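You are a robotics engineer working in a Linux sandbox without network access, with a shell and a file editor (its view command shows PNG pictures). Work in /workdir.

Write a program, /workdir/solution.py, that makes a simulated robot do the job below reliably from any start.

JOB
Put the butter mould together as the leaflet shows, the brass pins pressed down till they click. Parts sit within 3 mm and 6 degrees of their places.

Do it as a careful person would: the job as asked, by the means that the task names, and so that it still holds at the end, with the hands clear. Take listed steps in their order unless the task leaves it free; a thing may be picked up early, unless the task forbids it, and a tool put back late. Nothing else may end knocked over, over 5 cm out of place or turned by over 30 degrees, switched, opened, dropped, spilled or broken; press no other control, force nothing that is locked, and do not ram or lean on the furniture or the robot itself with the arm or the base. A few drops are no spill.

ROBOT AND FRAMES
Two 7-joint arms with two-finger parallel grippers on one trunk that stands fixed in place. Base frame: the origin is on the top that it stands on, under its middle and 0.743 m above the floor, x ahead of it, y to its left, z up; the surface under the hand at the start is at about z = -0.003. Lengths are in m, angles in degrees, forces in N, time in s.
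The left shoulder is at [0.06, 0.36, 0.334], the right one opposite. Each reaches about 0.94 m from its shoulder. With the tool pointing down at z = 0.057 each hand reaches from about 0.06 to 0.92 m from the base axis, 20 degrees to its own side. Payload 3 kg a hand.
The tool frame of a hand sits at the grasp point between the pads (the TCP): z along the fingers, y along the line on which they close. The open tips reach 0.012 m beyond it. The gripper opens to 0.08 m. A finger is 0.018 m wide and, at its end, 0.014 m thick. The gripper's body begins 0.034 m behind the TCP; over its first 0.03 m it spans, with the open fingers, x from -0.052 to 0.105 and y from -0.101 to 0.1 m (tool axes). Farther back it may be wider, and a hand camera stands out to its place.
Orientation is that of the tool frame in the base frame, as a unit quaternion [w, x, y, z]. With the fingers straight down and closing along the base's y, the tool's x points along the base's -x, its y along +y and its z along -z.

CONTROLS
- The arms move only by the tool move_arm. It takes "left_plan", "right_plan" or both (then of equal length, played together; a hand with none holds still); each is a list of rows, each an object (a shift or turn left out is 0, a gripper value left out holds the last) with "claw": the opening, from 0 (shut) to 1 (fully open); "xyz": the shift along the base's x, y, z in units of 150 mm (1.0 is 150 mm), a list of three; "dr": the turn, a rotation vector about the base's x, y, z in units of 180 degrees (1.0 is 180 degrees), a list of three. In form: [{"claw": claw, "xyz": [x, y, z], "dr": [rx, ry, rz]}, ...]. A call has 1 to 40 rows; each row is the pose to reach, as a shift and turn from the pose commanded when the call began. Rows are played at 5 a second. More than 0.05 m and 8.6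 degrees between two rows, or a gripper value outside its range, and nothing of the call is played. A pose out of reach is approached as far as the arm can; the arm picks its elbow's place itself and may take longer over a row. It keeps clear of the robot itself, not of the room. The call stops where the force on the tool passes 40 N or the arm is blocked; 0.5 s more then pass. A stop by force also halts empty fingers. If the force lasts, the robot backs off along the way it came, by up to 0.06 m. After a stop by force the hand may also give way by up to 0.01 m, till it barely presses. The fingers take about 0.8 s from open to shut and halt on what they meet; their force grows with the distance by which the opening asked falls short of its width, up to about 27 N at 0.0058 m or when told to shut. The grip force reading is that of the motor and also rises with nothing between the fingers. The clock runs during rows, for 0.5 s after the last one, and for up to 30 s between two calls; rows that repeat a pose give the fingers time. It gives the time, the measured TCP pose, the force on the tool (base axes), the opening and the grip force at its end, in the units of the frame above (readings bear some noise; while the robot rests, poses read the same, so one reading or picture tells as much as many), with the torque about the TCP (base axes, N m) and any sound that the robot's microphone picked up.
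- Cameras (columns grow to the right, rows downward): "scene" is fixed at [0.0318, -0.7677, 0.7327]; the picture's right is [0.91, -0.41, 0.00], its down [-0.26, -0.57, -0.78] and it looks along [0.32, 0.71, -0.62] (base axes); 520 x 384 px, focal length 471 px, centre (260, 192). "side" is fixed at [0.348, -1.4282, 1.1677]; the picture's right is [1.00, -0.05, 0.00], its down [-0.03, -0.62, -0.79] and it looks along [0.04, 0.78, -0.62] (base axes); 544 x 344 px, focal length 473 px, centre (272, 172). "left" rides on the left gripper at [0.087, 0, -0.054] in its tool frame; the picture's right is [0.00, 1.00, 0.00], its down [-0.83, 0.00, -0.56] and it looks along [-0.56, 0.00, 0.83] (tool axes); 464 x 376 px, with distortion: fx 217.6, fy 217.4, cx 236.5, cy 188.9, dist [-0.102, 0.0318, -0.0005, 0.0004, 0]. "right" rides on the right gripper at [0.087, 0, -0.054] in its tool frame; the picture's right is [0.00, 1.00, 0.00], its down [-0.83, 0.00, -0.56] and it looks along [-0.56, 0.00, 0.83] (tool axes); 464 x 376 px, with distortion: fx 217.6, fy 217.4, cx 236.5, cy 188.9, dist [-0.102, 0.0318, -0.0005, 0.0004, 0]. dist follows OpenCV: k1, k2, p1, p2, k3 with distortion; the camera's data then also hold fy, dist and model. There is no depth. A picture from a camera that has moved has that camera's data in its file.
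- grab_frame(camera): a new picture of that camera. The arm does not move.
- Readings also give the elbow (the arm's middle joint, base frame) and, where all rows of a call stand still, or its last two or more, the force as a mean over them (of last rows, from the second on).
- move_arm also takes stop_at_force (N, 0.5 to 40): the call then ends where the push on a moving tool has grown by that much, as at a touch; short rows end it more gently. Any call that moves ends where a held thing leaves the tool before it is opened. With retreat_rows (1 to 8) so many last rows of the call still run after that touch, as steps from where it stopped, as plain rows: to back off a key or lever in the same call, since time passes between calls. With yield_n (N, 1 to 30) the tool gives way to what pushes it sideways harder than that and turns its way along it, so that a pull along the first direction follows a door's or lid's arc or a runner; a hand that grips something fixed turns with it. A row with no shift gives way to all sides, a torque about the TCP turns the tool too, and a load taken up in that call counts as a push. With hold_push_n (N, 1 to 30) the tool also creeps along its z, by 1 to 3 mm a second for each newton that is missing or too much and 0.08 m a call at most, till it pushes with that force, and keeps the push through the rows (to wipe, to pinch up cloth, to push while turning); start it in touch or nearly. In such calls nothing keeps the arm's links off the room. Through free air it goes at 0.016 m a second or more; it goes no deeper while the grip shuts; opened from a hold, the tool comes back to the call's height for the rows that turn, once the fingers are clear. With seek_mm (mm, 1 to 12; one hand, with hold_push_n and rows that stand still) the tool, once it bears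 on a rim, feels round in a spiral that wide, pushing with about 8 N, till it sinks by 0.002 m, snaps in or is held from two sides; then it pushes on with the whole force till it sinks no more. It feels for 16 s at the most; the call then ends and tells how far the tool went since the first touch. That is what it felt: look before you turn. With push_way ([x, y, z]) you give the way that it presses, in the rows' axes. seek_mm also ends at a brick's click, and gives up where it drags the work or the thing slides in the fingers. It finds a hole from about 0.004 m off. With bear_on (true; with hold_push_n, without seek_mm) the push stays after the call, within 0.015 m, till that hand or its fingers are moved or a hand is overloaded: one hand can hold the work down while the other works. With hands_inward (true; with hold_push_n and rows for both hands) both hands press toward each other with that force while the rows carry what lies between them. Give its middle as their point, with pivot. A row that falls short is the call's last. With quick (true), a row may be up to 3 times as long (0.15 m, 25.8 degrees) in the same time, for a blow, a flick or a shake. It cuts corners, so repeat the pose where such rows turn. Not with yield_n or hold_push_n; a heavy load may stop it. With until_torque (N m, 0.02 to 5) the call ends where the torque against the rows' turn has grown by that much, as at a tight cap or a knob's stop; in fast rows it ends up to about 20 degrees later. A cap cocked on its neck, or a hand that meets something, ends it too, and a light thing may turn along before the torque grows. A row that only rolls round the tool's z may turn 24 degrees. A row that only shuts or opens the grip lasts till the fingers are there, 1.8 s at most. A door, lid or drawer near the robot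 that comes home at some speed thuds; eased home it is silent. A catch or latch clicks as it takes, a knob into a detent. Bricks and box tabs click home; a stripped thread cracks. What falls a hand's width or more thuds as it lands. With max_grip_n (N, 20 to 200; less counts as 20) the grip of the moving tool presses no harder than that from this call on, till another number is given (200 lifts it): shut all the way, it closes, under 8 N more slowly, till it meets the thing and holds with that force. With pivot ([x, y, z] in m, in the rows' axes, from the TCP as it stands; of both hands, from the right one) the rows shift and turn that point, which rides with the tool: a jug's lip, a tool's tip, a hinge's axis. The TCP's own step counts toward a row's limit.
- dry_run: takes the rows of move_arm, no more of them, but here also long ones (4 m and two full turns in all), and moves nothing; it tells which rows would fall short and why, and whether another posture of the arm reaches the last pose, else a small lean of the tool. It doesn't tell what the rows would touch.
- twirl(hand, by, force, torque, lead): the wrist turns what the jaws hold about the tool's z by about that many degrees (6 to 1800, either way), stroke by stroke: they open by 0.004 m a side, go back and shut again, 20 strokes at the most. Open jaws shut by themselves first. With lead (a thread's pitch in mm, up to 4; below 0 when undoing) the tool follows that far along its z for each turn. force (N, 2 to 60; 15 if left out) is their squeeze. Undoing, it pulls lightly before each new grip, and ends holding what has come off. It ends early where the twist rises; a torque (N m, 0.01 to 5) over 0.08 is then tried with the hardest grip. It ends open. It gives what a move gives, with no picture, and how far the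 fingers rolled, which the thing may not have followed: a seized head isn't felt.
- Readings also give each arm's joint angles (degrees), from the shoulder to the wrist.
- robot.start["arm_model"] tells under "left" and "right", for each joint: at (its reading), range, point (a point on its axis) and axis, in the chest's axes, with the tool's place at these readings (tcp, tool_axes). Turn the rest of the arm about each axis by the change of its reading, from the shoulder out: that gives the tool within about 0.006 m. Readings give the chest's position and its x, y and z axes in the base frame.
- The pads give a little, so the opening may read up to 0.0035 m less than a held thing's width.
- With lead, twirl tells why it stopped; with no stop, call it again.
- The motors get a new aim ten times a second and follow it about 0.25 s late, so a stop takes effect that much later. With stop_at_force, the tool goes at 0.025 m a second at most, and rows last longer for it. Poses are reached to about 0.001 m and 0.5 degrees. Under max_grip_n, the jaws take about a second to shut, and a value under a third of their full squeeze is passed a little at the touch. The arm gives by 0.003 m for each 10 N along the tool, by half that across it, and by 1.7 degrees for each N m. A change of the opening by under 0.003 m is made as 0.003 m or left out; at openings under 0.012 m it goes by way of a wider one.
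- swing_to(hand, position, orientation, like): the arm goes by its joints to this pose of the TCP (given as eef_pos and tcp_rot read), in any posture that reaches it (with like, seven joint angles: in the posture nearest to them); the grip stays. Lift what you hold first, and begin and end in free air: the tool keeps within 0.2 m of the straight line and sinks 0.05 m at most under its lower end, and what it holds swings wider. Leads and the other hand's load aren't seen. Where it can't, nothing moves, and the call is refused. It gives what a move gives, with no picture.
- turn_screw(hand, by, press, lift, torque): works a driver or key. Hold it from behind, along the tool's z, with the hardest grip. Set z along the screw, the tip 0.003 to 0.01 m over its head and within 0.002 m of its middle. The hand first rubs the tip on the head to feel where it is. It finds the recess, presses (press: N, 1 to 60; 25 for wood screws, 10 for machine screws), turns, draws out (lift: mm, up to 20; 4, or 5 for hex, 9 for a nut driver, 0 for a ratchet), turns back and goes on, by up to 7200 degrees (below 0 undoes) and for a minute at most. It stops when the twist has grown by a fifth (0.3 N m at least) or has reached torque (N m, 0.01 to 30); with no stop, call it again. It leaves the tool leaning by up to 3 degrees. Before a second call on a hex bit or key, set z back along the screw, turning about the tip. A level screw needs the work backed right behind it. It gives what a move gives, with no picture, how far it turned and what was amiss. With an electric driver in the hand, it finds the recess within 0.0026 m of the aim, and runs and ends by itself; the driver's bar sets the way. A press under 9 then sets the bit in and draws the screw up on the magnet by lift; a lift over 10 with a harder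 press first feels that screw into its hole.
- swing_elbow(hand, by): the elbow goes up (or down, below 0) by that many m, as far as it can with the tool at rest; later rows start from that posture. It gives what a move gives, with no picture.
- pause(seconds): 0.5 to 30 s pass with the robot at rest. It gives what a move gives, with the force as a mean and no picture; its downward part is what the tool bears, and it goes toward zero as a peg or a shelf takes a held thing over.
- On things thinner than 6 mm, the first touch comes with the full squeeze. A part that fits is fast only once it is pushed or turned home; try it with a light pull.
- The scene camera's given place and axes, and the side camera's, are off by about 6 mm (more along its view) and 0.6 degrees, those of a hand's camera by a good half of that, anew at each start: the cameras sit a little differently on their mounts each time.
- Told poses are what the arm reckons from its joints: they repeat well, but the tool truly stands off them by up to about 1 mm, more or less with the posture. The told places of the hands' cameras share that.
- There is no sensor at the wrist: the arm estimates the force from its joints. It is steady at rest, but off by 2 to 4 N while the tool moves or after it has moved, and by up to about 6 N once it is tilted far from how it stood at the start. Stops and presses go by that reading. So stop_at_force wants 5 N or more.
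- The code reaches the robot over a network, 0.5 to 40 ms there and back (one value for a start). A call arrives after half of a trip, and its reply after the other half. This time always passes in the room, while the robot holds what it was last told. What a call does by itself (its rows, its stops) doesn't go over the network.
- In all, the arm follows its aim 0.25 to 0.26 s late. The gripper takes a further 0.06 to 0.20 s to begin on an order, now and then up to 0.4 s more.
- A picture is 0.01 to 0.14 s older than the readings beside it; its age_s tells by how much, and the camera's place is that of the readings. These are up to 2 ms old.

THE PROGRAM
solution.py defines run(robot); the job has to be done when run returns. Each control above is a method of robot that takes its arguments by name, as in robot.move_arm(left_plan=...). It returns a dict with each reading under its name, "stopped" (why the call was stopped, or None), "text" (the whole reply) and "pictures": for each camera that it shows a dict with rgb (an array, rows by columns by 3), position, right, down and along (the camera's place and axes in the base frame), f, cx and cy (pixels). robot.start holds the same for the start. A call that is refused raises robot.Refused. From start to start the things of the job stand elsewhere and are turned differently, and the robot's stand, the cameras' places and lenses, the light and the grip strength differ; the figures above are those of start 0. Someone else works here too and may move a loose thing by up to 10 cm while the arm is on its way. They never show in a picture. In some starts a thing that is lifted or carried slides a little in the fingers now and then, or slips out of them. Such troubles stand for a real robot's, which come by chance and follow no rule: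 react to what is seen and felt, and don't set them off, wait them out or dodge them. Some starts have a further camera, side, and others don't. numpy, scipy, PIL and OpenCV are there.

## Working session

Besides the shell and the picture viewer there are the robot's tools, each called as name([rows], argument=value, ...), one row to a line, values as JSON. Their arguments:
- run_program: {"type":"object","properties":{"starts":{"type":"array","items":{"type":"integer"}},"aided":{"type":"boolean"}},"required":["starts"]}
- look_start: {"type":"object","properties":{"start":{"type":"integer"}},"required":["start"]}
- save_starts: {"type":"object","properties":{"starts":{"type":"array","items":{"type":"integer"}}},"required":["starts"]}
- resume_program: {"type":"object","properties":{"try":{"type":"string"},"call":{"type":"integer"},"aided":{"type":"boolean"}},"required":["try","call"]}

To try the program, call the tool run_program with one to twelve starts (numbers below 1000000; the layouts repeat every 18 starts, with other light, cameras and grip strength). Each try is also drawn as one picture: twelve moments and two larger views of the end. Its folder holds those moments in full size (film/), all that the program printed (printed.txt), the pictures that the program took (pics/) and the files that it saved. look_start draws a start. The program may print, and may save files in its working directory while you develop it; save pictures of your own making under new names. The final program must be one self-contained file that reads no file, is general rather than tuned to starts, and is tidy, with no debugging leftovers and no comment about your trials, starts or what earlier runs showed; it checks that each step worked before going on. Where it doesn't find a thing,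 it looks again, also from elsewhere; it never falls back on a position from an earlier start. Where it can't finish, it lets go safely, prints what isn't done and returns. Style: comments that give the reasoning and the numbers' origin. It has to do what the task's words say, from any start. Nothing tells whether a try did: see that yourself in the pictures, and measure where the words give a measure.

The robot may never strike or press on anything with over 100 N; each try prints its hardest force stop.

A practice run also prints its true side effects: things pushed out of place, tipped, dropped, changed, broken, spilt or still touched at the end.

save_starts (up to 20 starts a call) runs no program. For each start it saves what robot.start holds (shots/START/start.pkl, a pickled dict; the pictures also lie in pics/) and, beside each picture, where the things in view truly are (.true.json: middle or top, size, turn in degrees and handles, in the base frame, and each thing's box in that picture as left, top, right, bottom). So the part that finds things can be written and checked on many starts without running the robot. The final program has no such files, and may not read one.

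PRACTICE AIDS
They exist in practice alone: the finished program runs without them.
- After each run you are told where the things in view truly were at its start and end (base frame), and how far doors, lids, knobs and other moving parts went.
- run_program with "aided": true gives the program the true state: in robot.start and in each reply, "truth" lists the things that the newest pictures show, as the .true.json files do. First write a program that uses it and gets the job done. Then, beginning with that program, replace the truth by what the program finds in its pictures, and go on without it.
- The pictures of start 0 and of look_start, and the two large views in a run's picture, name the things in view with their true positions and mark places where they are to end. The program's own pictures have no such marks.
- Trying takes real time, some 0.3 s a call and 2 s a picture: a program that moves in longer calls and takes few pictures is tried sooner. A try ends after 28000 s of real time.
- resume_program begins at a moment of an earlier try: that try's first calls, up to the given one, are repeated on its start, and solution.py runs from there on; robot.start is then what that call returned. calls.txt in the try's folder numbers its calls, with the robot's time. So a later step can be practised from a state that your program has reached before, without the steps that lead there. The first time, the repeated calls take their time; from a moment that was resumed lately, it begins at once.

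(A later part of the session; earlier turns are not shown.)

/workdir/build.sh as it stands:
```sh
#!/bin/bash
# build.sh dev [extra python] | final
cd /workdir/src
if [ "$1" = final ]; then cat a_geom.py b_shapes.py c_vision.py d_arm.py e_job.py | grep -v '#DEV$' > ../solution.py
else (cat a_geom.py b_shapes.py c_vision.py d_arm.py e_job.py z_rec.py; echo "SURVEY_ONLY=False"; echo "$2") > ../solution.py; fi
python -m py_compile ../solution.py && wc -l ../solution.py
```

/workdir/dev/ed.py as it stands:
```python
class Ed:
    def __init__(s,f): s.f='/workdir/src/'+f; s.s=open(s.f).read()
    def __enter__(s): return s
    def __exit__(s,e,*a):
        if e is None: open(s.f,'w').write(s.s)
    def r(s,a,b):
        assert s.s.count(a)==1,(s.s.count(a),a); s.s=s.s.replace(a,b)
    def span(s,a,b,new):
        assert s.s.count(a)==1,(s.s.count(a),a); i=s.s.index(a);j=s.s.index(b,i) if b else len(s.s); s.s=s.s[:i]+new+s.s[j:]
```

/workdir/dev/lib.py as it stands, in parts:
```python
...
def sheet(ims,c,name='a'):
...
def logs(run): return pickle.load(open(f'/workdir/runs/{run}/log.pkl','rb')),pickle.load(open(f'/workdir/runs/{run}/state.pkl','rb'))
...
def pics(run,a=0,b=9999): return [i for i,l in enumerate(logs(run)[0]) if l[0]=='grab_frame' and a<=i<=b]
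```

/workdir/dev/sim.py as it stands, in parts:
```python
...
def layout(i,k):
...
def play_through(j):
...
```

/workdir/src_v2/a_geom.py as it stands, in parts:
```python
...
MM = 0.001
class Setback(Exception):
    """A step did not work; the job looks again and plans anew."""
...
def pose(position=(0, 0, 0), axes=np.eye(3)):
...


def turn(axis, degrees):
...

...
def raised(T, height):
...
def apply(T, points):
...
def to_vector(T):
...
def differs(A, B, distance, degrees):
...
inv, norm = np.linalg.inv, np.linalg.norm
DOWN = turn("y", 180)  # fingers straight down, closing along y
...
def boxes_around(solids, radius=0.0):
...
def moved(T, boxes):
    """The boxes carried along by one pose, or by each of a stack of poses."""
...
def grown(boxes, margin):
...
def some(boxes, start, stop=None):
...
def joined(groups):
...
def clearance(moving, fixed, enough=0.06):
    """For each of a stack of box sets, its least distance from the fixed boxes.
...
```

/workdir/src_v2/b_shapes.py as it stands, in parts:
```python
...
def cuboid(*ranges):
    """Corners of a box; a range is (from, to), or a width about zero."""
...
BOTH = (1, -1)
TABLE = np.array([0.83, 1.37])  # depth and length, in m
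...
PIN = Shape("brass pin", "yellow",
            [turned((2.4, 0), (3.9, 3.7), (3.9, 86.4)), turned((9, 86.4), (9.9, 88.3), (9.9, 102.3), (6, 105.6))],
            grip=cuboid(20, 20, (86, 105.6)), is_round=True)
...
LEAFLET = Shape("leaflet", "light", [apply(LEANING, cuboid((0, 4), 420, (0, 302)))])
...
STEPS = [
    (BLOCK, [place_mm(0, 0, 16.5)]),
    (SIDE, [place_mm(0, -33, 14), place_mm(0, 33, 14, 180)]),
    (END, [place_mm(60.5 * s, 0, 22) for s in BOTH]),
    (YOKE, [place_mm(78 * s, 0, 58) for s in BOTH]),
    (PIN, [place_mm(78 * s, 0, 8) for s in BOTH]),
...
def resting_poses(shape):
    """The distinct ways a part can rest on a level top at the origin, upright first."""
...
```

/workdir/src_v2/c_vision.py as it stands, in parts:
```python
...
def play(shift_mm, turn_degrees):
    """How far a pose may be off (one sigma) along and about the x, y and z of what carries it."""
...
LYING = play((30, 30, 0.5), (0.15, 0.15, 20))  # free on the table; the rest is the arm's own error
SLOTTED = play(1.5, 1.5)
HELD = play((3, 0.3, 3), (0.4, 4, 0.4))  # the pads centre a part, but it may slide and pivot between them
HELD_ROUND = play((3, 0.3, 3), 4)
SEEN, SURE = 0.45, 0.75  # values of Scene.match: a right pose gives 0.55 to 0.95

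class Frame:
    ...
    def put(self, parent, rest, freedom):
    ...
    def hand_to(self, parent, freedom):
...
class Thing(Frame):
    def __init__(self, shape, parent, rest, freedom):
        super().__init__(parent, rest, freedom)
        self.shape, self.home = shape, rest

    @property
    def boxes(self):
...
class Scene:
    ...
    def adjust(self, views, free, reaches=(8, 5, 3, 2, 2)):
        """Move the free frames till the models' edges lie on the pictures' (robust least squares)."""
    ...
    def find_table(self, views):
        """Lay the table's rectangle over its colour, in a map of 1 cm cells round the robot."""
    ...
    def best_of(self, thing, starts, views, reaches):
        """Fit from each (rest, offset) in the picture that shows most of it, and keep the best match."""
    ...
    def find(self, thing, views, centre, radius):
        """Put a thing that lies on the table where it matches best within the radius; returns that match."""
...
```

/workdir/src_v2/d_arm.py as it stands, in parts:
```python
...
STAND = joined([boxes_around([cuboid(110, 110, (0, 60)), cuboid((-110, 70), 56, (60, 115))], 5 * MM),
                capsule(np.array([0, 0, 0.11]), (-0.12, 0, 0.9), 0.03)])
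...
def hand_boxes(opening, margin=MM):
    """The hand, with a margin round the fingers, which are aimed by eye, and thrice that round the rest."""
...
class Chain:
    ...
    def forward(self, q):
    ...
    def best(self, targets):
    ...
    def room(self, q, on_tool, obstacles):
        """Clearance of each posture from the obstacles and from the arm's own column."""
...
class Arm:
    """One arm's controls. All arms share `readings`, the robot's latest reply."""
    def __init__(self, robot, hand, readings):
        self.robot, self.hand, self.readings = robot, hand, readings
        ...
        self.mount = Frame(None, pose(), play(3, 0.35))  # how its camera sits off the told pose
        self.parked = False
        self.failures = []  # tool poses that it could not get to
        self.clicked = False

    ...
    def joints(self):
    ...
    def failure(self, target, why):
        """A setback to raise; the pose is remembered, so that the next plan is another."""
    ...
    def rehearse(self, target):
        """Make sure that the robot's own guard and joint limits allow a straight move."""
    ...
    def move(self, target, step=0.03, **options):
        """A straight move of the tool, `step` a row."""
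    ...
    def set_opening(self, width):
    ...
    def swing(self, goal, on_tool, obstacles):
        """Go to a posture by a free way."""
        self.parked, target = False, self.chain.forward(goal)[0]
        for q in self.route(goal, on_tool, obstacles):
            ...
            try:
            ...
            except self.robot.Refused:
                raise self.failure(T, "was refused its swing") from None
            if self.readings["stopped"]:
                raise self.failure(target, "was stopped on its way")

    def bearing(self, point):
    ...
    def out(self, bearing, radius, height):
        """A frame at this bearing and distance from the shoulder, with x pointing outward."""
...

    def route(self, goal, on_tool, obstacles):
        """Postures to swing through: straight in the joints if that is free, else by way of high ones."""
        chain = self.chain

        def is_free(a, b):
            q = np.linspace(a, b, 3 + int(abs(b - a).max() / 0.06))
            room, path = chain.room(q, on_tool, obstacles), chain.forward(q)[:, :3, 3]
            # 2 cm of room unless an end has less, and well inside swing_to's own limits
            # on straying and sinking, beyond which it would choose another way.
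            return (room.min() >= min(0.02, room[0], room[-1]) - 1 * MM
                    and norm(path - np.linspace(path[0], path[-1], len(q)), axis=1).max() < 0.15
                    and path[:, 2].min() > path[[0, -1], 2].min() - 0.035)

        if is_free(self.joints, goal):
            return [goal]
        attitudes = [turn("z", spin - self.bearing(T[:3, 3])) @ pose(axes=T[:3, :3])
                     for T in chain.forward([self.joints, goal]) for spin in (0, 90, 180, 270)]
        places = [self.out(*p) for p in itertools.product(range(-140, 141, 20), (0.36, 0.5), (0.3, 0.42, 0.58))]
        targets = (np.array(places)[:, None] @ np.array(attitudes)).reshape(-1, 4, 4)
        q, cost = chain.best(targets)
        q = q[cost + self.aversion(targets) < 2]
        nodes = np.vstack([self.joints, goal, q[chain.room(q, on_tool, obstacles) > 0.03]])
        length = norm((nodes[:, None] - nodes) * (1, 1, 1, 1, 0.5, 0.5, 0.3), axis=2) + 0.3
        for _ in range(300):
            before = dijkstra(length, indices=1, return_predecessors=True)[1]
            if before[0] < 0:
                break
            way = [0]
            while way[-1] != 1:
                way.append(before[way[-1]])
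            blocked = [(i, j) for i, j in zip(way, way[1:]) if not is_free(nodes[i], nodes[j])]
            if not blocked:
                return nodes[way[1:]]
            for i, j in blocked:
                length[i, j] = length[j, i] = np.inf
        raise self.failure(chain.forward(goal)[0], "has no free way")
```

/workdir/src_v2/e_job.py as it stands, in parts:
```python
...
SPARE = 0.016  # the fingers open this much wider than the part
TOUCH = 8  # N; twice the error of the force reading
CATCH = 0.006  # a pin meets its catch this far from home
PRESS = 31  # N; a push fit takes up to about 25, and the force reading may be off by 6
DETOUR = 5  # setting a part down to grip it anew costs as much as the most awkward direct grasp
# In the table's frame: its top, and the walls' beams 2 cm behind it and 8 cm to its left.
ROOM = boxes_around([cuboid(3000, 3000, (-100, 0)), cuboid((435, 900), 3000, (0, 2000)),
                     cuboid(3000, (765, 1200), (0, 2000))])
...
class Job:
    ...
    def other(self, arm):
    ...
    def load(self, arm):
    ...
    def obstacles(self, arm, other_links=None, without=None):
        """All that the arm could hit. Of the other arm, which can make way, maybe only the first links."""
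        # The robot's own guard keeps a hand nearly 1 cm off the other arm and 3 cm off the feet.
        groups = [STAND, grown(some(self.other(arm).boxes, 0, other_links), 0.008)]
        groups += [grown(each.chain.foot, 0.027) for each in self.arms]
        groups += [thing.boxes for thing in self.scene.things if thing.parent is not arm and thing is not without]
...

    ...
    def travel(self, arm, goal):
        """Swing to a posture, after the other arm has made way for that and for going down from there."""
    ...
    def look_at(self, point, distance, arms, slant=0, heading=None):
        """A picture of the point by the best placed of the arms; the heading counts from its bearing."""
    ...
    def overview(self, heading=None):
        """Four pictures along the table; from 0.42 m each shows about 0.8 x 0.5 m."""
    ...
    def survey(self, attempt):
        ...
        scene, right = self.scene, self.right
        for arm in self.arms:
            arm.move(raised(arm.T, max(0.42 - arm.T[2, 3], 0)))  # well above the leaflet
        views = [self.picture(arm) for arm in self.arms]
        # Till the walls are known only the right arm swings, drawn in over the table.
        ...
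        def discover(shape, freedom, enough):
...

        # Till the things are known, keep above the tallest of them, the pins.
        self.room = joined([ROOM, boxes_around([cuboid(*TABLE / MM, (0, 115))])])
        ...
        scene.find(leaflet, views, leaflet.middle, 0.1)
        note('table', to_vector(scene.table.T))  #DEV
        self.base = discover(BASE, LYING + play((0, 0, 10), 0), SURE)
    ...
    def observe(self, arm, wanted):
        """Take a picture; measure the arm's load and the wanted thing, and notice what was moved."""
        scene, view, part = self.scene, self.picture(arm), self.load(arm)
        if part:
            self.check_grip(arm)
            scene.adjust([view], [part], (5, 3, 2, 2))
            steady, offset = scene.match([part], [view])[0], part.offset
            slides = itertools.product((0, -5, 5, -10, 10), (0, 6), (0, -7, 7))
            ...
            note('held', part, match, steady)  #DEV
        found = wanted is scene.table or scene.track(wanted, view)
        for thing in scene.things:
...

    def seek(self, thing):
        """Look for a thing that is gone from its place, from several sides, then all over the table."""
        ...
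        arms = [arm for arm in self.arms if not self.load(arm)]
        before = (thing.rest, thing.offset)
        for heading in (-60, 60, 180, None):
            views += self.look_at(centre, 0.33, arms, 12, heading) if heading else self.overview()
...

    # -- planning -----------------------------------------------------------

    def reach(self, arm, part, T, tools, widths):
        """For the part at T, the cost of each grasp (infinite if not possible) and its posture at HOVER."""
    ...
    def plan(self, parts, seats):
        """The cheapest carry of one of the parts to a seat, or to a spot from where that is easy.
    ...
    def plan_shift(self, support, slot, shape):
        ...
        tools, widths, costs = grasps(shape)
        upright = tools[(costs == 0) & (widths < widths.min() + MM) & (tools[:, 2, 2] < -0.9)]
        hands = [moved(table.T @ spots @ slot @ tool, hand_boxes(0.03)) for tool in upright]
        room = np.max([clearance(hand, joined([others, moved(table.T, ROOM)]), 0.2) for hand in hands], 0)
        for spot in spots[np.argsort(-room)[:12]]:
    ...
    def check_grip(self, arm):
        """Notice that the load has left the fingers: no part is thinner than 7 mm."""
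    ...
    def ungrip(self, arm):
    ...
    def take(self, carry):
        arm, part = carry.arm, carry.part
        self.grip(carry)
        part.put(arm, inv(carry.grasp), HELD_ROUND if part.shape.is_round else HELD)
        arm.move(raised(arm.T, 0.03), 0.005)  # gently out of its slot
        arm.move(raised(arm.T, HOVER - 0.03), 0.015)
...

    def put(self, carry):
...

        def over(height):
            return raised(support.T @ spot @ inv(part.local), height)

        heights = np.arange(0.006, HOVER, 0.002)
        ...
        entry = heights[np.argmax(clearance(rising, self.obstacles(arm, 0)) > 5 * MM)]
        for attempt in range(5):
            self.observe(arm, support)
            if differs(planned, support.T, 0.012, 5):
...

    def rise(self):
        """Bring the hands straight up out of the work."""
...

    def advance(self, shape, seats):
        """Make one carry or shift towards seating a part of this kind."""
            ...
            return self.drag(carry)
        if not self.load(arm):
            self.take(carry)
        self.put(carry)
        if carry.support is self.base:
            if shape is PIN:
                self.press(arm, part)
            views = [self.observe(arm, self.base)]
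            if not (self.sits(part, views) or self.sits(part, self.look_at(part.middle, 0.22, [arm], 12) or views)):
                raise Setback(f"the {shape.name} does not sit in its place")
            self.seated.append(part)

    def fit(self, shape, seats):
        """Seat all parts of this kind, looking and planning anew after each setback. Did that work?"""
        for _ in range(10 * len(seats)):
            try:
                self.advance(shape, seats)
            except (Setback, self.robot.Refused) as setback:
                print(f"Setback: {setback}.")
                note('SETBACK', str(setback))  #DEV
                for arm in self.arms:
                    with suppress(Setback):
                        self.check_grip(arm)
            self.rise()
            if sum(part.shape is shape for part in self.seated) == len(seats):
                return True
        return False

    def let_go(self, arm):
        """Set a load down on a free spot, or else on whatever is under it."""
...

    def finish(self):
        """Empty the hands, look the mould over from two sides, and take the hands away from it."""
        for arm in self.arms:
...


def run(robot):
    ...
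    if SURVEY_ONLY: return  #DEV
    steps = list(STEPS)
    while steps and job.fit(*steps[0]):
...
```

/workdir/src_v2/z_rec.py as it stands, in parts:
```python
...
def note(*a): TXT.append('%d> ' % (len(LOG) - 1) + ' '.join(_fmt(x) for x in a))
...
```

```bash
cd /workdir/dev && cat > p1.py <<'EOF'
from ed import Ed
with Ed('c_vision.py') as e:
    e.span('SLOTTED = play(1.5, 1.5)','SEEN, SURE','''SLOTTED = play((1, 1, 0.1), (0.15, 0.15, 1.5))  # it stands on its slot's floor
HELD = play((0.4, 0.3, 0.3), 0.3)  # as it was gripped
SLID = play((3, 0.3, 4), (0.4, 5, 0.4))  # the pads centre a part, but it may slide and pivot between them
ASTRAY = play(10, 10)
''')
    e.s=e.s.rstrip('\n')+'''

    def follow(self, part, view):
        """Measure a held part. One camera hardly sees depth, so the known hold stands unless a slide is plain."""
        steady, offset = self.best_of(part, [(part.rest, np.zeros(6))], [view], (3, 2)), part.offset
        part.freedom = SLID + play(0, 4) * part.shape.is_round
        slides = itertools.product((0, -4, 4), (0, 4, 9), (0, -7, 7))
        starts = [(part.rest, play((x, 0, z), (0, pitch, 0))) for x, z, pitch in slides]
        match = self.best_of(part, starts, [view], (8, 5, 3, 2, 2))
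        note('held', part, match, steady, 'SLID' * int(match > steady + 0.15))  #DEV
        if match > steady + 0.15:
            part.hand_to(part.parent, HELD)
        else:
            part.freedom, part.offset = HELD, offset

'''
with Ed('d_arm.py') as e:
    e.r('''                raise self.failure(T, "was refused its swing") from None
            if self.readings["stopped"]:
                raise self.failure(target, "was stopped on its way")
''','''                # Then the same way in straight pieces, which cut its arcs by under 1 cm.
                pieces = np.linspace(self.joints, q, 2 + int(abs(q - self.joints).sum() / 0.3))
                for piece in self.chain.forward(pieces[1:]):
                    self.move(piece)
                    if self.readings["stopped"]:
                        break
            if self.readings["stopped"] or differs(self.T, T, 0.01, 5):
                raise self.failure(T, "did not get through")
''')
    e.r('self.parked, target = False, self.chain.forward(goal)[0]','self.parked = False')
with Ed('e_job.py') as e:
    e.r('''        # The robot's own guard keeps a hand nearly 1 cm off the other arm and 3 cm off the feet.
        groups = [STAND, grown(some(self.other(arm).boxes, 0, other_links), 0.008)]
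        groups += [grown(each.chain.foot, 0.027) for each in self.arms]''','''        # The robot's own guard keeps a hand about 1 cm off the other arm and over 3 cm off the feet.
        groups = [STAND, grown(some(self.other(arm).boxes, 0, other_links), 0.01)]
        groups += [grown(each.chain.foot, 0.035) for each in self.arms]''')
    e.span('        # Till the things are known, keep above','        note(\'table\', to_vector','''        # Till the things are known, keep above the tallest of them, the leaflet.
        self.room = joined([ROOM, boxes_around([cuboid(*TABLE / MM, (0, 270))])])
        views += self.overview(None if attempt == 0 else 120 * attempt)
        scene.find_table(views)
        leaflet = discover(LEAFLET, LYING + play((0, 0, 2), 0), 0.15)  # its top does not show against the wall
        self.room = joined([ROOM, boxes_around([cuboid(*TABLE / MM, (0, 115))])])  # the next tallest are the pins
''')
    e.span('''        if part:
            self.check_grip(arm)
            scene.adjust([view], [part], (5, 3, 2, 2))''','        found = wanted is','''        if part:
            self.check_grip(arm)
            scene.follow(part, view)
''')
    e.r('''        part.put(arm, inv(carry.grasp), HELD_ROUND if part.shape.is_round else HELD)
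''','''        part.hand_to(arm, HELD)
        part.rest[1] = inv(carry.grasp)[1]  # the pads have centred it
        part.rest[:3, :3] = Rotation.from_matrix(part.rest[:3, :3]).as_matrix()
''')
    e.span('        for attempt in range(5):\n            self.observe(arm, support)','    def rise(self)','''        for peck in PECKS:
            for _ in range(2 if peck is PECKS[0] else 1):  # the deciding picture is the one from just above the spot
                self.observe(arm, support)
                if differs(planned, support.T, 0.012, 5):
                    raise Setback("the mould has been moved")
                arm.rehearse(over(-4 * MM, peck))
                arm.move(over(entry, peck), 0.015)
            arm.clicked = False
            arm.move(over(-2.5 * MM, peck), 0.002, stop_at_force=TOUCH)
            self.check_grip(arm)
            short = (arm.T - over(0, peck))[2, 3]
            note('short', short * 1000, part)  #DEV
            if short < (CATCH + MM if part.shape is PIN and support is self.base else 0) + 2.5 * MM:
                part.put(support, spot, SLOTTED if support is self.base else LYING)
                return self.ungrip(arm)
            arm.move(raised(arm.T, entry - short), 0.01)
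        raise arm.failure(arm.T, f"did not get the {part.shape.name} into its place")

    def press(self, pin):
        """Press the pin down with the shut fingertips, harder step by step, till it clicks."""
        ways = np.array(list(itertools.product(range(0, 360, 15), (0, 14, -14, 27, -27))))
        head = pose((0, 0, PIN.corners[:, 2].max()))
        # Upright, the tips press with their middle; tilted, with their lower edge.
        tools = np.array([head @ turn("z", yaw) @ DOWN @ turn("y", tilt) @ pose((0.007 * np.sign(tilt), 0, -0.012))
                          for yaw, tilt in ways])
        options = []
        for arm in self.arms:
            cost, q = self.reach(arm, pin, pin.T, raised(tools, CATCH), np.zeros(len(tools)))
            options += zip(cost + abs(ways[:, 1]) / 10 + abs(q - arm.joints).max(1), tools, q, itertools.repeat(arm))
        cost, tool, q, arm = min(options, key=lambda option: option[0])
        if np.isinf(cost):
            raise Setback("no hand has room to press the pin")
        self.travel(arm, q)
        self.observe(arm, self.base)
        home = pin.T @ tool
        arm.rehearse(raised(home, -6 * MM))  # under the full push the arm's aim lies that low
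        arm.set_opening(0)
        arm.move(raised(home, CATCH + 0.008), 0.015)
        arm.clicked, unloaded = False, arm.force
        arm.move(raised(home, -2 * MM), 0.002, stop_at_force=TOUCH)
        for _ in range(14):
            if arm.clicked or norm(arm.force - unloaded) > PRESS:
                break
            arm.move(raised(arm.T, -1.5 * MM), MM)
        proud = (arm.T - home)[2, 3]
        note('press', arm.hand, arm.clicked, proud * 1000, to_vector(inv(DOWN) @ tool))  #DEV
        arm.move(raised(arm.T, 0.05), 0.01)
        arm.set_opening(0.05)
        if not arm.clicked and proud > CATCH / 2:
            raise arm.failure(home, "did not make the pin click")
        return arm

    def amiss(self, views):
        """The seated parts that these pictures show out of place. The job allows 3 mm and 6 degrees."""
        self.scene.adjust(views, [self.base] + self.seated + views)
        found = []
        for part in self.seated:
            match, count = self.scene.match([part], views)
            if part is self.seated[-1] or match < SEEN: note('seat', part, match, count)  #DEV
            if count > 20 and match < SEEN * count / (count + 5) or differs(part.local, part.rest, 2.5 * MM, 5):
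                found.append(part)
        return found

    def inspect(self, views):
        """Check all that is on the mould. If in doubt, look at it from two more sides."""
        if views and not self.amiss(views):
            return
        for heading in (-60, 60):
            views += self.look_at(self.base.middle + (0, 0, 0.06), 0.25, self.arms, 12, heading)
        for part in self.amiss(views) if views else ():
            self.seated.remove(part)
            self.doubtful.append(part)
        if self.doubtful:
            raise Setback(f"the {self.doubtful[0].shape.name} does not sit in its place")

''')
    e.r('''        def over(height):
            return raised(support.T @ spot @ inv(part.local), height)
''','''        def over(height, peck):
            T = raised(support.T @ spot @ inv(part.local), height)
            return pose(np.cross(T[:3, 1], (0, 0, peck[0] * MM)) + T[:3, 1] * peck[1] * MM) @ T
''')
    e.r('DETOUR = 5','''# Where to try a seat, in mm along and across the pads: the parts' chamfers catch about 2 mm each way.
PECKS = [(0, 0), (0.5, 0), (-2.5, 0), (2.5, 0), (-5, 0), (5, 0), (0, -2), (0, 2)]
DETOUR = 5''')
    e.span('''        if carry.support is self.base:
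            if shape is PIN:''','    def fit(self','''        if carry.support is self.base:
            if shape is PIN and not arm.clicked:
                arm = self.persist(3, self.press, part)
            self.seated.append(part)
            self.inspect([self.observe(arm, self.base)])

    def persist(self, tries, step, *arguments):
        """Do a step, beginning it anew after a setback. The last try's setback is passed on."""
        for left in reversed(range(tries)):
            try:
                return step(*arguments)
            except (Setback, self.robot.Refused) as setback:
                note('SETBACK', str(setback))  #DEV
                for arm in self.arms:
                    with suppress(Setback):
                        self.check_grip(arm)
                if not left:
                    raise
                print(f"Setback: {setback}.")
                self.rise()

''')
    e.span('    def fit(self','    def let_go','''    def missing(self):
        """The leaflet's steps that are still to do, each with its empty seats."""
        steps = [(shape, [seat for seat in seats if not any(
            part.shape is shape and norm((part.rest - seat)[:3, 3]) < 0.01 for part in self.seated)])
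            for shape, seats in STEPS]
        return [step for step in steps if step[1]]

    def assemble(self):
        for _ in range(40):  # ten parts, and room for detours and repairs
            if not self.missing():
                with suppress(Setback):
                    self.inspect([])
                    return
            self.persist(7, self.advance)
            self.rise()

''')
    e.span('    def advance(self','        arm, part = carry.arm, carry.part\n        note(','''    def advance(self):
        """Make one carry or shift towards the first step that is not done."""
        while self.doubtful:
            self.seek(self.doubtful[0])
            self.doubtful.pop(0)
        if not self.missing():
            return
        shape, seats = self.missing()[0]
        parts = [t for t in self.scene.things if t.shape is shape and t not in self.seated]
        begun = [part for part in parts if part.parent in self.arms or part.parent is self.base]
        carry = self.plan(begun or parts, seats)
''')
    e.span('        """Empty the hands, look the mould','        for arm in self.arms:\n            with suppress(Setback):\n                if not arm.parked','''        """Empty the hands and take them away from the mould."""
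        for arm in self.arms:
            if self.load(arm):
                self.let_go(arm)
        self.rise()
''')
    e.span('    steps = list(STEPS)',None,'''    try:
        job.assemble()
    except (Setback, robot.Refused) as setback:
        print(f"Giving up: {setback}.")
    job.finish()
    left = ", ".join(shape.name for shape, _ in job.missing())
    print(f"Not done: {left}." if left else "The butter mould is put together.")
''')
    e.r('''        upright = tools[(costs == 0) & (widths < widths.min() + MM) & (tools[:, 2, 2] < -0.9)]
        hands = [moved(table.T @ spots @ slot @ tool, hand_boxes(0.03)) for tool in upright]
''','''        upright = (costs == 0) & (tools[:, 2, 2] < -0.9)
        width = widths[upright].min()
        hands = [moved(table.T @ spots @ slot @ tool, hand_boxes(width + SPARE))
                 for tool in tools[upright & (widths < width + MM)]]
''')
    e.span('        before = (thing.rest, thing.offset)\n        for heading in (-60, 60, 180','    # -- planning','''        before = (thing.parent, thing.local, thing.freedom)
        for heading in (-60, 60, 180, None):
            views += self.look_at(centre, 0.3, arms, 12, heading) if heading else self.overview()
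            if len(views) < 2:
                continue
            results = []
            for support, slot in thing.haunts:
                thing.put(support, slot, ASTRAY)
                starts = [(slot, play((x, 0, z), (lean, 0, 0)))
                          for x, z, lean in itertools.product((0, -8, 8), (0, 8, 20), (0, -12, 12))]
                results.append((scene.best_of(thing, starts, views, (8, 5, 3, 2)), support, thing.local, SLOTTED))
            for rest in resting_poses(thing.shape) if thing.shape.grip is not None else [pose()]:
                thing.put(scene.table, rest, LYING)
                match = scene.find(thing, views, centre, 0.22 if heading else 0.8)
                results.append((match, scene.table, thing.local, LYING))
            match, *place = max(results, key=lambda result: result[0])
            thing.put(*place if match > SEEN else before)
            note('seek', thing, match, np.round([r[0] for r in results], 2))  #DEV
            if match > SEEN:
                return
        raise Setback(f"the {thing.shape.name} was not found")

''')
    e.r('''        if not self.load(arm):
            self.take(carry)
''','''        part.haunts = [place for place in ((part.parent, part.rest), (carry.support, carry.spot))
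                       if isinstance(place[0], Thing)]
        if not self.load(arm):
            self.take(carry)
''')
with Ed('c_vision.py') as e:
    e.r('''        self.shape, self.home = shape, rest
''','''        self.shape, self.home = shape, rest
        self.haunts = []  # slots, as (support, pose), in or on which it may have come to lie
''')
EOF
python p1.py && cd .. && ./build.sh dev && cd dev && (timeout 500 python sim.py 0 > s0.txt 2>&1 & timeout 500 python sim.py 1 > s1.txt 2>&1; wait; cat s0.txt s1.txt)
```

```text
1597 ../solution.py
 0/ 0  bl:l0  si:l1 r1  pi:r1 l1  yo:l0 r2  pi:l0 l0  pr:l0  sw 31 46s
 2/ 2  bl:l3  si:r0 r0  pi:r0 r0  yo:l0 r0  pi:r0 l0  pr:l0  sw 29 46s
 4/ 4  bl:r0  si:l0 l2  pi:l0 l2  yo:r0 l0  pi:l0 l1  pr:r0  sw 28 43s
 6/ 6  bl:l1  si:l0 l0  pi:l4 r8>l3!Tfree way!Pfree way  yo:l0!Tfree way!Pfree way r4!Tfree way!Pfree way  pi:l1!Tfree way!Pfree way l2!Tfree way!Pfree way  pr:l0!Tfree way!Pfree way  sw 20 262s
 8/ 8  bl:l0  si:l0 l0  pi:[sh r0 en 40/24]r1!Tfree way l3  yo:l0 r7  pi:r0 r3!Tfree way  pr:l0  sw 34 78s
11/ 1  bl:r2  si:l0 l0  pi:l2 l4  yo:r1 r4  pi:l1 l2  pr:r2  sw 40 31s
 8/ 0  bl:l0  si:l0 r0  pi:r0 l2  yo:l0 r2  pi:r0 l0  pr:l0  sw 30 46s
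 3/11  bl:l3  si:l0 l3  pi:l1 r3  yo:l0 r3  pi:l0 l1  pr:l0  sw 37 51s
23/10  bl:r0  si:r2 l6>r0  pi:l2 l6>r0  yo:r0 r0  pi:l1 l3  pr:r0  sw 47 45s
 2/16  bl:r2  si:r0 l6  pi:l0 l1  yo:r0 l0  pi:l0 l2  pr:r0  sw 33 45s
 1/ 9  bl:r2  si:l0 l0  pi:l0 l0  yo:r1 l3  pi:r0 l0  pr:l0  sw 33 47s
12/15  bl:l1  si:l0 l0  pi:l0 l0  yo:r0 r3  pi:l0 l0  pr:r1  sw 26 42s
 4/ 6  bl:l1  si:l0 l0  pi:r1 r2  yo:r1 r1  pi:r1 l1  pr:l0  sw 29 46s
13/14  bl:r3  si:l0 l0  pi:[ba l0 gr 40/-24]l0 l2  yo:r2 l4  pi:l0 l1  pr:l0  sw 31 46s
23/ 3  bl:r0  si:l1 l1  pi:l0 l4  yo:r0 r0  pi:l0 l2  pr:r0  sw 30 41s
16/ 6  bl:r7  si:l0 l3  pi:l0 l2  yo:r2 r2  pi:l0 l1  pr:l0  sw 35 43s
 1/ 1  bl:r2  si:l0 l0  pi:[sh r0 en 40/-24]r1 r7>l1  yo:r0 l3  pi:r0 l2  pr:l0  sw 51 76s
 3/ 3  bl:r0  si:r2 l2  pi:l1 l6>r0  yo:r0 l1  pi:l1 l3  pr:r0  sw 39 51s
23/23  bl:r0  si:l2 l2  pi:l1 l6>r0  yo:r0 r0  pi:l0 l2  pr:r0  sw 34 43s
25/25  bl:l0  si:l0 r8>l0  pi:[ba l0 gr 40/12]l3 r7>l1  yo:r3 r4  pi:r2 l5  pr:l1  sw 53 99s
 9/ 9  bl:l0  si:l0 l0  pi:l0 l1  yo:l2 r4  pi:l0 l0  pr:l0  sw 36 43s
11/11  bl:l2  si:l0 l0  pi:[ba l0 gr 40/-24]l2 r2  yo:r1 r4  pi:l0 l1  pr:r2  sw 36 51s
13/13  bl:r0  si:r0 l2  pi:l1 l4  yo:r0 r2  pi:l1 r2  pr:r0  sw 35 47s
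15/15  bl:l1  si:l0 l0  pi:r0 l0  yo:r1 r5  pi:r0 l0  pr:r0  sw 29 44s
15/25  bl:l0  si:l0 l0  pi:[sh r3 en 40/24]r1 r1  yo:r0 r1  pi:r0 r1  pr:r0  sw 26 33s
17/ 0  bl:l0  si:r0 r2  pi:[sh r20 br 40/12][sh r2 en 14/-36]r2 r2  yo:r0 r0  pi:r0 r0  pr:r0  sw 32 52s
23/ 1  bl:l0  si:l0 l1  pi:r0 r6!Tfree way>l0  yo:r0 l1  pi:r0!Tfree way r3  pr:l0  sw 45 78s
12/ 8  bl:l1  si:r0 r1  pi:[sh r0 en 40/24]r0 r1  yo:r0 r2  pi:r0 r1  pr:l0  sw 31 49s
11/16  bl:r0  si:r1 l10>r0  pi:l4 l9>r0  yo:l2 l3  pi:l2 l3  pr:r0  sw 49 107s
 1/23  bl:l2  si:r2 l3  pi:l1 l7>r0  yo:r0 r2  pi:l0 l3  pr:r0  sw 39 44s
 0/ 4  bl:r0  si:r0 r0  pi:l1 l3  yo:r0 r0  pi:l1 l2  pr:r1  sw 32 44s
17/14  bl:r3  si:l0 l2  pi:l2 r3  yo:r2 r4  pi:l1 l2  pr:l0  sw 35 44s
14/25  bl:l0  si:l0 l1  pi:[ba l0 gr 20/-24]r4 r7>l0  yo:l0 r3  pi:l1 r2  pr:l2  sw 44 63s
```

```bash
cd /workdir/dev && ps -eo pid,etime,cmd | grep -E "sim.py|t5.py" | grep -v grep; cat t5.py
```

```text
from sim import *
R0=Arm.route
def route(s,goal,tool,obs):
    try:return R0(s,goal,tool,obs)
    except Setback:
        print(s.hand,np.degrees(s.joints).round(),s.T[:3,3].round(2),'->',np.degrees(goal).round(),s.chain.forward(goal)[0,:3,3].round(2),s.chain.room(np.array([s.joints,goal]),tool,obs).round(3),'other',np.degrees(j.other(s).joints).round(),j.other(s).T[:3,3].round(2));return [goal]
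Arm.route=route
for i in map(int,sys.argv[1:]):
    j=layout(i,i);print(i,play_through(j))
```

```bash
cd /workdir/dev && kill 3390 3392; cat > t5.py <<'EOF'
from sim import *
R0=Arm.route
def why(s,q,tool,obs):
    b=s.chain.boxes(q[None],tool);b.size[5:9,3]+=.01
    M=np.array([[clearance(some(b,i,i+1),some(obs,k,k+1))[0] for k in range(len(obs.size))] for i in range(5,len(b.size))])
    i,k=np.unravel_index(M.argmin(),M.shape);return (int(i)+5,int(k),round(float(M.min()),3))
def route(s,goal,tool,obs):
    try:return R0(s,goal,tool,obs)
    except Setback:
        q=np.linspace(s.joints,goal,12)
        print(s.hand,np.degrees(s.joints).round(),s.T[:3,3].round(2),'->',np.degrees(goal).round(),s.chain.forward(goal)[0,:3,3].round(2),'other',np.degrees(j.other(s).joints).round(),j.other(s).T[:3,3].round(2))
        r=s.chain.room(q,tool,obs);print('   ',r.round(3),why(s,q[r.argmin()],tool,obs),len(obs.size));return [goal]
Arm.route=route
for a in sys.argv[1:]:
    i,k=map(int,(a+'/'+a).split('/')[:2])
    j=layout(i,k);print(a,play_through(j))
EOF
(python t5.py 6 23/1 > s0.txt 2>&1 & python t5.py 8 10 12 14 16 17 > s1.txt 2>&1; wait; cat s0.txt s1.txt)
```

```text
right [54. 48. -0. 72.  0. 60. 71.] [0.5  0.25 0.16] -> [-50.  -2.   0. 104.   0.  78.  -0.] [ 0.41 -0.78  0.45] other [ 20.  -2.   0. 104.   0.  78.   0.] [0.58 0.17 0.45]
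    [ 0.021 -0.06  -0.033 -0.058 -0.061 -0.044 -0.006  0.049  0.055  0.055  0.055  0.055] (16, 55, -0.061) 57
6  bl:l1  si:l0 l0  pi:l4 r8>l3  yo:l0 r4  pi:l1 l2  pr:l0 
left [ 30. -18.   0. 106.   0.  92.   0.] [0.45 0.13 0.55] -> [-40. -22.   0.  75.   0. 127.   0.] [0.29 0.55 0.75] other [ 42. -16.   0. 162.   0.  35.  94.] [ 0.33 -0.12  0.18]
    [ 0.054  0.019 -0.01  -0.031 -0.046 -0.052 -0.051 -0.043 -0.033 -0.022 -0.005  0.006] (16, 55, -0.052) 57
left [-40. -22.   0.  75.   0. 127.   0.] [0.29 0.55 0.75] -> [  22.  -14.   -0.  164.   -0.   30. -156.] [0.39 0.22 0.16] other [-30.  -2.   0. 104.   0.  78.  -0.] [ 0.54 -0.64  0.45]
    [ 0.006 -0.034 -0.098 -0.144 -0.166 -0.162 -0.153 -0.119 -0.084 -0.048  0.002  0.024] (16, 55, -0.166) 57
right [-120.  -18.    0.  106.    0.   92.   -0.] [-0.17 -0.75  0.55] -> [ 77.  17.   0. 113.   0.  50. -73.] [0.19 0.23 0.22] other [ 30. -18.   0. 106.   0.  92.   0.] [0.45 0.13 0.55]
    [0.055 0.055 0.055 0.055 0.055 0.055 0.055 0.055 0.055 0.018 0.014 0.047] (8, 15, 0.014) 57
23/1  bl:l0  si:l0 l1  pi:r0 r7>l0  yo:r0 l1  pi:r0 r3  pr:l0 
left [ 68.  17.   0. 121.  -0.  42. -78.] [ 0.28 -0.18  0.18] -> [-60. -22.   0.  75.   0. 127.   0.] [0.21 0.62 0.75] other [-10.  -2.   0. 104.   0.  78.  -0.] [ 0.6  -0.46  0.45]
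    [ 0.055  0.055  0.055  0.023 -0.078 -0.149 -0.197 -0.203 -0.167 -0.103 -0.038  0.022] (16, 55, -0.203) 57
left [-60. -22.   0.  75.   0. 127.   0.] [0.21 0.62 0.75] -> [ 80. -22. -12. 166. -30.  58. -29.] [0.2  0.13 0.17] other [-20.  -2.   0. 104.   0.  78.  -0.] [ 0.58 -0.55  0.45]
    [ 0.022 -0.021 -0.069 -0.096 -0.108 -0.104 -0.071 -0.013  0.055  0.055  0.055  0.055] (16, 55, -0.108) 57
left [ -0. -22.   0.  75.   0. 127.   0.] [0.36 0.36 0.75] -> [-50. -22.   0.  75.   0. 127.   0.] [0.25 0.59 0.75] other [  34.  -23.   -0.  161.   -0.   42. -150.] [ 0.36 -0.16  0.22]
    [0.03  0.023 0.019 0.017 0.017 0.012 0.008 0.007 0.007 0.01  0.014 0.017] (8, 55, 0.007) 57
left [-50. -22.   0.  75.   0. 127.   0.] [0.25 0.59 0.75] -> [ 51.  11.   0. 129.   0.  40. -28.] [ 0.4  -0.06  0.18] other [-20.  -2.   0. 104.   0.  78.  -0.] [ 0.58 -0.55  0.45]
    [ 0.017 -0.046 -0.1   -0.142 -0.175 -0.182 -0.163 -0.119 -0.053  0.03   0.037  0.055] (16, 55, -0.182) 57
8  bl:l0  si:l0 l0  pi:[sh r0 en 40/24]r1 l3  yo:l0 r7  pi:r0 r3  pr:l0 
10  bl:r0  si:r0 l7>r1  pi:l4 l7>r0  yo:r0 r0  pi:l2 l3  pr:r0 
12  bl:r1  si:r0 r1  pi:[sh r6 en 40/24]r0 r4  yo:r0 r1  pi:r0 r1  pr:l0 
14  bl:l0  si:l0 l1  pi:l0 l5  yo:l3 r3  pi:l0 l1  pr:r2 
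16  bl:r1  si:r2 l8>r2  pi:l5 l9>r0  yo:r0 l3  pi:l2 l3  pr:r0 
17  bl:r0  si:l2 l8>r0  pi:[ba r0 gr 40/-24]l2 l7>r0  yo:r0 l1  pi:l1 l3  pr:r0 
```

```bash
cd /workdir/dev && cat > p2.py <<'EOF'
from ed import Ed
with Ed('d_arm.py') as e:
    e.span('    def route(self, goal',None,'''    def route(self, goal, on_tool, obstacles):
        """Postures to swing through: straight in the joints if that is free.

        Else a tree of ways grows from each end towards high postures till the two meet.
        """
        chain = self.chain

        def free_part(a, b):
            """How far the straight way from a to b is free; it keeps a third back from what blocks it."""
            q = np.linspace(a, b, 3 + int(abs(b - a).max() / 0.05))
            blocked = chain.room(q, on_tool, obstacles) < margin
            return q[blocked.argmax() * 2 // 3] if blocked.any() else b

        def grow(tree, target):
            way = min(tree, key=lambda way: norm((way[-1] - target) * (1, 1, 1, 1, 0.5, 0.5, 0.3)))
            tree.append(way + [free_part(way[-1], target)])
            return tree[-1]

        def targets():
            yield goal
            attitudes = [turn("z", -self.bearing(T[:3, 3])) @ pose(axes=T[:3, :3])
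                         for T in chain.forward([self.joints, goal])]
            draws = np.random.default_rng(0).uniform((-140, 0.28, 0.25, 0), (140, 0.6, 0.7, 360), (400, 4))
            q, cost = chain.best(np.array([self.out(*place) @ turn("z", spin) @ attitude
                                           for *place, spin in draws for attitude in attitudes]))
            q = q[cost < 2]
            q = q[chain.room(q, on_tool, obstacles) > margin]
            yield from q[np.argsort(norm(q - self.joints, axis=1) ** 2 + norm(q - goal, axis=1) ** 2)]

        # 2 cm of room if that can be had. An elbow next to a wall has less.
        for margin in np.minimum((0.02, 0.006), chain.room([self.joints, goal], on_tool, obstacles).min()) - MM:
            trees = [[[self.joints]], [[goal]]]
            for target, order in zip(targets(), itertools.cycle(BOTH)):
                first, second = trees[::order]
                tip = grow(first, target)[-1]
                if grow(second, tip)[-1] is tip:
                    way, legs = trees[0][-1] + trees[1][-1][-2::-1], []
                    while len(way) > 1:  # skip the corners that can be cut
                        skip = next((k for k in range(len(way) - 1, 1, -1) if free_part(way[0], way[k]) is way[k]), 1)
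                        legs, way = legs + self.legs(way[0], way[skip]), way[skip:]
                    return legs
        raise self.failure(chain.forward(goal)[0], "has no free way")

    def legs(self, a, b):
        """A way cut into legs well inside swing_to's limits on straying and sinking, lest it choose another."""
        path = self.chain.forward(np.linspace(a, b, 15))[:, :3, 3]
        if (norm(path - np.linspace(path[0], path[-1], 15), axis=1).max() < 0.15
                and path[:, 2].min() > path[[0, -1], 2].min() - 0.035):
            return [b]
        return self.legs(a, (a + b) / 2) + self.legs((a + b) / 2, b)


''')
EOF
python p2.py; (python t5.py 6 23/1 25 1 > s0.txt 2>&1 & python t5.py 8 12 14/8 17 > s1.txt 2>&1; wait; cat s0.txt s1.txt)
```

```text
6  bl:l1  si:l0 l0  pi:l4 r8>l3  yo:l0 r4  pi:l1 l2  pr:l0 
left [ 30. -18.   0. 106.   0.  92.   0.] [0.45 0.13 0.55] -> [-40. -22.   0.  75.   0. 127.   0.] [0.29 0.55 0.75] other [ 42. -16.   0. 162.   0.  35.  94.] [ 0.33 -0.12  0.18]
    [ 0.054  0.019 -0.01  -0.031 -0.046 -0.052 -0.051 -0.043 -0.033 -0.022 -0.005  0.006] (16, 55, -0.052) 57
left [-40. -22.   0.  75.   0. 127.   0.] [0.29 0.55 0.75] -> [  22.  -14.   -0.  164.   -0.   30. -156.] [0.39 0.22 0.16] other [-30.  -2.   0. 104.   0.  78.  -0.] [ 0.54 -0.64  0.45]
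    [ 0.006 -0.034 -0.098 -0.144 -0.166 -0.162 -0.153 -0.119 -0.084 -0.048  0.002  0.024] (16, 55, -0.166) 57
23/1  bl:l0  si:l0 l1  pi:r0 r7>l0  yo:r0 l1  pi:r0 r3  pr:l0 
25  bl:l0  si:l0 r8>l0  pi:[ba l0 gr 40/12]l3 r7>l1  yo:r3 r4  pi:r2 l5  pr:l1 
1  bl:r2  si:l0 l0  pi:[sh r0 en 40/-24]r1 r7>l1  yo:r0 l3  pi:r0 l2  pr:l0 
left [ 68.  17.   0. 121.  -0.  42. -78.] [ 0.28 -0.18  0.18] -> [-60. -22.   0.  75.   0. 127.   0.] [0.21 0.62 0.75] other [-10.  -2.   0. 104.   0.  78.  -0.] [ 0.6  -0.46  0.45]
    [ 0.055  0.055  0.055  0.023 -0.078 -0.149 -0.197 -0.203 -0.167 -0.103 -0.038  0.022] (16, 55, -0.203) 57
left [-60. -22.   0.  75.   0. 127.   0.] [0.21 0.62 0.75] -> [ 80. -22. -12. 166. -30.  58. -29.] [0.2  0.13 0.17] other [-20.  -2.   0. 104.   0.  78.  -0.] [ 0.58 -0.55  0.45]
    [ 0.022 -0.021 -0.069 -0.096 -0.108 -0.104 -0.071 -0.013  0.055  0.055  0.055  0.055] (16, 55, -0.108) 57
left [-50. -22.   0.  75.   0. 127.   0.] [0.25 0.59 0.75] -> [ 51.  11.   0. 129.   0.  40. -28.] [ 0.4  -0.06  0.18] other [-20.  -2.   0. 104.   0.  78.  -0.] [ 0.58 -0.55  0.45]
    [ 0.017 -0.046 -0.1   -0.142 -0.175 -0.182 -0.163 -0.119 -0.053  0.03   0.037  0.055] (16, 55, -0.182) 57
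8  bl:l0  si:l0 l0  pi:[sh r0 en 40/24]r1 l3  yo:l0 r7  pi:r0 r3  pr:l0 
12  bl:r1  si:r0 r1  pi:[sh r6 en 40/24]r0 r4  yo:r0 r1  pi:r0 r1  pr:l0 
14/8  bl:l0  si:l1 l6  pi:[sh r20 br 40/24][sh r1 en 14/0][sh r1 en 14/0][sh r1 en 14/0][sh r1 en 14/0][sh r1 en 14/0]XXX(['lr', '']>['lr', 'lr']) XXX(['']>['lr'])  yo:l0 l0  pi:[sh r20 br 57/-36]r2 r4  pr:l0 
17  bl:r0  si:l2 l8>r0  pi:[ba r0 gr 40/-24]l2 l7>r0  yo:r0 l1  pi:l1 l3  pr:r0 
```

```bash
cd /workdir/dev && cat > p3.py <<'EOF'
from ed import Ed
with Ed('d_arm.py') as e:
    e.r('''            q = q[cost < 2]
''','''            slews = np.linspace(self.joints[0], goal[0], 7)  # also each end's posture, turned at the shoulder
            q = np.vstack([q[cost < 2]] + [np.r_[slew, end[1:]] for slew in slews for end in (self.joints, goal)])
''')
EOF
python p3.py; (python t5.py 23/1 > s0.txt 2>&1 & python t5.py 8 > s1.txt 2>&1; wait; cat s0.txt s1.txt); cd ..; ./build.sh dev
```

```text
23/1  bl:l0  si:l0 l1  pi:r0 r7>l0  yo:r0 l1  pi:r0 r3  pr:l0 
left [ 68.  17.   0. 121.  -0.  42. -78.] [ 0.28 -0.18  0.18] -> [-60. -22.   0.  75.   0. 127.   0.] [0.21 0.62 0.75] other [-10.  -2.   0. 104.   0.  78.  -0.] [ 0.6  -0.46  0.45]
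    [ 0.055  0.055  0.055  0.023 -0.078 -0.149 -0.197 -0.203 -0.167 -0.103 -0.038  0.022] (16, 55, -0.203) 57
left [-60. -22.   0.  75.   0. 127.   0.] [0.21 0.62 0.75] -> [ 80. -22. -12. 166. -30.  58. -29.] [0.2  0.13 0.17] other [-20.  -2.   0. 104.   0.  78.  -0.] [ 0.58 -0.55  0.45]
    [ 0.022 -0.021 -0.069 -0.096 -0.108 -0.104 -0.071 -0.013  0.055  0.055  0.055  0.055] (16, 55, -0.108) 57
left [-50. -22.   0.  75.   0. 127.   0.] [0.25 0.59 0.75] -> [ 51.  11.   0. 129.   0.  40. -28.] [ 0.4  -0.06  0.18] other [-20.  -2.   0. 104.   0.  78.  -0.] [ 0.58 -0.55  0.45]
    [ 0.017 -0.046 -0.1   -0.142 -0.175 -0.182 -0.163 -0.119 -0.053  0.03   0.037  0.055] (16, 55, -0.182) 57
8  bl:l0  si:l0 l0  pi:[sh r0 en 40/24]r1 l3  yo:l0 r7  pi:r0 r3  pr:l0 
1612 ../solution.py
```

```bash
cd /workdir/dev && cat > t6.py <<'EOF'
import sys;sys.argv=sys.argv[:1]
from t5 import *
j=layout(8,8);a=j.left;obs=j.obstacles(a);tool=hand_boxes(.08)
print(to_vector(j.scene.table.T)*U,apply(inv(j.scene.table.T),a.chain.shoulder))
for q2,q4,q6 in((-22,75,127),(-15,60,135),(-10,45,145),(-22,95,107)):
  for q7 in (0,90):
    q=np.radians([[q1,q2,0,q4,0,q6,q7] for q1 in range(-70,71,10)]);r=a.chain.room(q,tool,obs);print(q2,q4,q7,(r*1e3).round(),why(a,q[r.argmin()],tool,obs))
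EOF
python t6.py
```

```text
[273.4822816  -93.92155284  -9.           0.           0.          33.00243083] [0.068179   0.49694198 0.3429    ]
-22 75 0 [-18.  19.  13.   6.   4.  12.  15.  27.  49.  55.  55.  55.  55.  55.  55.] (16, 56, -0.018)
-22 75 90 [ -4. -12. -33. -42. -42. -38. -22.   7.  46.  55.  55.  55.  55.  55.  55.] (16, 55, -0.042)
-15 60 0 [-16.  22.  17.  10.   8.  15.  19.  31.  52.  55.  55.  55.  55.  55.  55.] (16, 56, -0.016)
-15 60 90 [ -2.  -8. -29. -38. -38. -34. -18.  10.  49.  55.  55.  55.  55.  55.  55.] (16, 55, -0.038)
-10 45 0 [ 4. 38. 48. 42. 40. 47. 49. 55. 55. 55. 55. 55. 55. 55. 55.] (16, 56, 0.004)
-10 45 90 [17. 21.  2. -6. -6. -3. 12. 37. 55. 55. 55. 55. 55. 55. 55.] (16, 55, -0.006)
-22 95 0 [-70. -58. -69. -79. -82. -72. -64. -45. -14.  29.  55.  55.  55.  55.  55.] (8, 55, -0.082)
-22 95 90 [ -56.  -88. -115. -128. -128. -122. -101.  -65.  -17.   43.   55.   55.   55.   47.   52.] (16, 55, -0.128)
```

```bash
cd /workdir/dev && cat > p4.py <<'EOF'
from ed import Ed
with Ed('d_arm.py') as e:
    e.r('(-140, 0.28, 0.25, 0), (140, 0.6, 0.7, 360)','(-140, 0.22, 0.25, 0), (140, 0.6, 0.85, 360)')
with Ed('e_job.py') as e:
    e.r('''        places = itertools.product(range(-70, 141, 10), ((0.33, 0.55), (0.45, 0.55), (0.3, 0.75), (0.55, 0.45)))
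''','''        reaches = ((0.55, 0.45), (0.45, 0.55), (0.33, 0.55), (0.3, 0.75), (0.27, 0.85))  # radius and height
        places = itertools.product(range(-70, 141, 10), reaches)
''')
EOF
python p4.py; python t5.py 8; cd ..; ./build.sh dev '
def _run(robot):
    j=Job(robot);a=j.right
    a.move(raised(a.T,.25))
    for h in (70,0):
        T=a.out(-10,.3,.7)@turn("z",h)@turn("y",-140)@DOWN
        q,c=a.chain.best((a.out(h*.4-10,.3,.7)@turn("z",h*.6)@turn("y",-70)@DOWN@turn("z",160))[None]);print(c)
        j.swing(a,q[0]);j.picture(a)
'
```

```text
8  bl:l0  si:l0 l0  pi:[sh r0 en 40/24]r1 l3  yo:l0 r7  pi:r0 r3  pr:l0 
1621 ../solution.py
```

run_program(starts=[0], aided=true)

```text
start 0: the program ran to its end; ended at 27 s after 24 calls; force stops 0; side effects: none; picture: runs/014_start0/film.png
truly, at the start (base frame, m): butter mould base middle [0.228, -0.105, 0.008], turned -169.0 degrees; carved print block middle [0.417, -0.021, 0.007], turned -76.0 degrees; grooved side middle [0.235, 0.138, 0.037], turned 13.0 degrees; end piece middle [0.383, 0.354, 0.041], turned -104.0 degrees; wooden yoke middle [0.429, -0.15, 0.015], turned 63.0 degrees; grooved side middle [0.25, 0.073, 0.037], turned 13.0 degrees; end piece middle [0.369, 0.3, 0.041], turned -104.0 degrees; wooden yoke middle [0.634, -0.38, 0.015], turned -104.0 degrees; butter presser middle [0.363, -0.344, 0.037], turned -67.0 degrees; brass pin middle [0.47, 0.332, 0.055], turned -104.0 degrees; brass pin middle [0.456, 0.278, 0.055], turned -104.0 degrees; leaflet middle [0.649, 0.018, 0.129], turned -82.0 degrees; short drainer middle [0.415, 0.317, 0.012], turned -104.0 degrees; long drainer middle [0.242, 0.105, 0.007], turned -77.0 degrees
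truly, at the end (base frame, m): butter mould base middle [0.228, -0.105, 0.008], turned -169.0 degrees; carved print block middle [0.417, -0.021, 0.007], turned -76.0 degrees; grooved side middle [0.235, 0.138, 0.037], turned 13.0 degrees; end piece middle [0.383, 0.354, 0.041], turned -104.0 degrees; wooden yoke middle [0.429, -0.15, 0.015], turned 63.0 degrees; grooved side middle [0.25, 0.073, 0.037], turned 13.0 degrees; end piece middle [0.369, 0.3, 0.041], turned -104.0 degrees; wooden yoke middle [0.634, -0.38, 0.015], turned -104.0 degrees; butter presser middle [0.363, -0.344, 0.037], turned -67.0 degrees; brass pin middle [0.47, 0.332, 0.055], turned -104.0 degrees; brass pin middle [0.456, 0.278, 0.055], turned -104.0 degrees; short drainer middle [0.415, 0.317, 0.012], turned -104.0 degrees; leaflet middle [0.649, 0.018, 0.129], turned -82.0 degrees; long drainer middle [0.242, 0.105, 0.007], turned -77.0 degrees
[1.07100866]
[0.33095949]
cpu 1 calls 25 pics 2
```

```bash
cd /workdir && ./build.sh dev && cd dev && python -c "
from lib import *
L=logs('014_start0')[0];sheet([L[i][2]['pictures']['right']['rgb'][:,:,::-1] for i in pics('014_start0')],2)"
```

```text
1613 ../solution.py
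```

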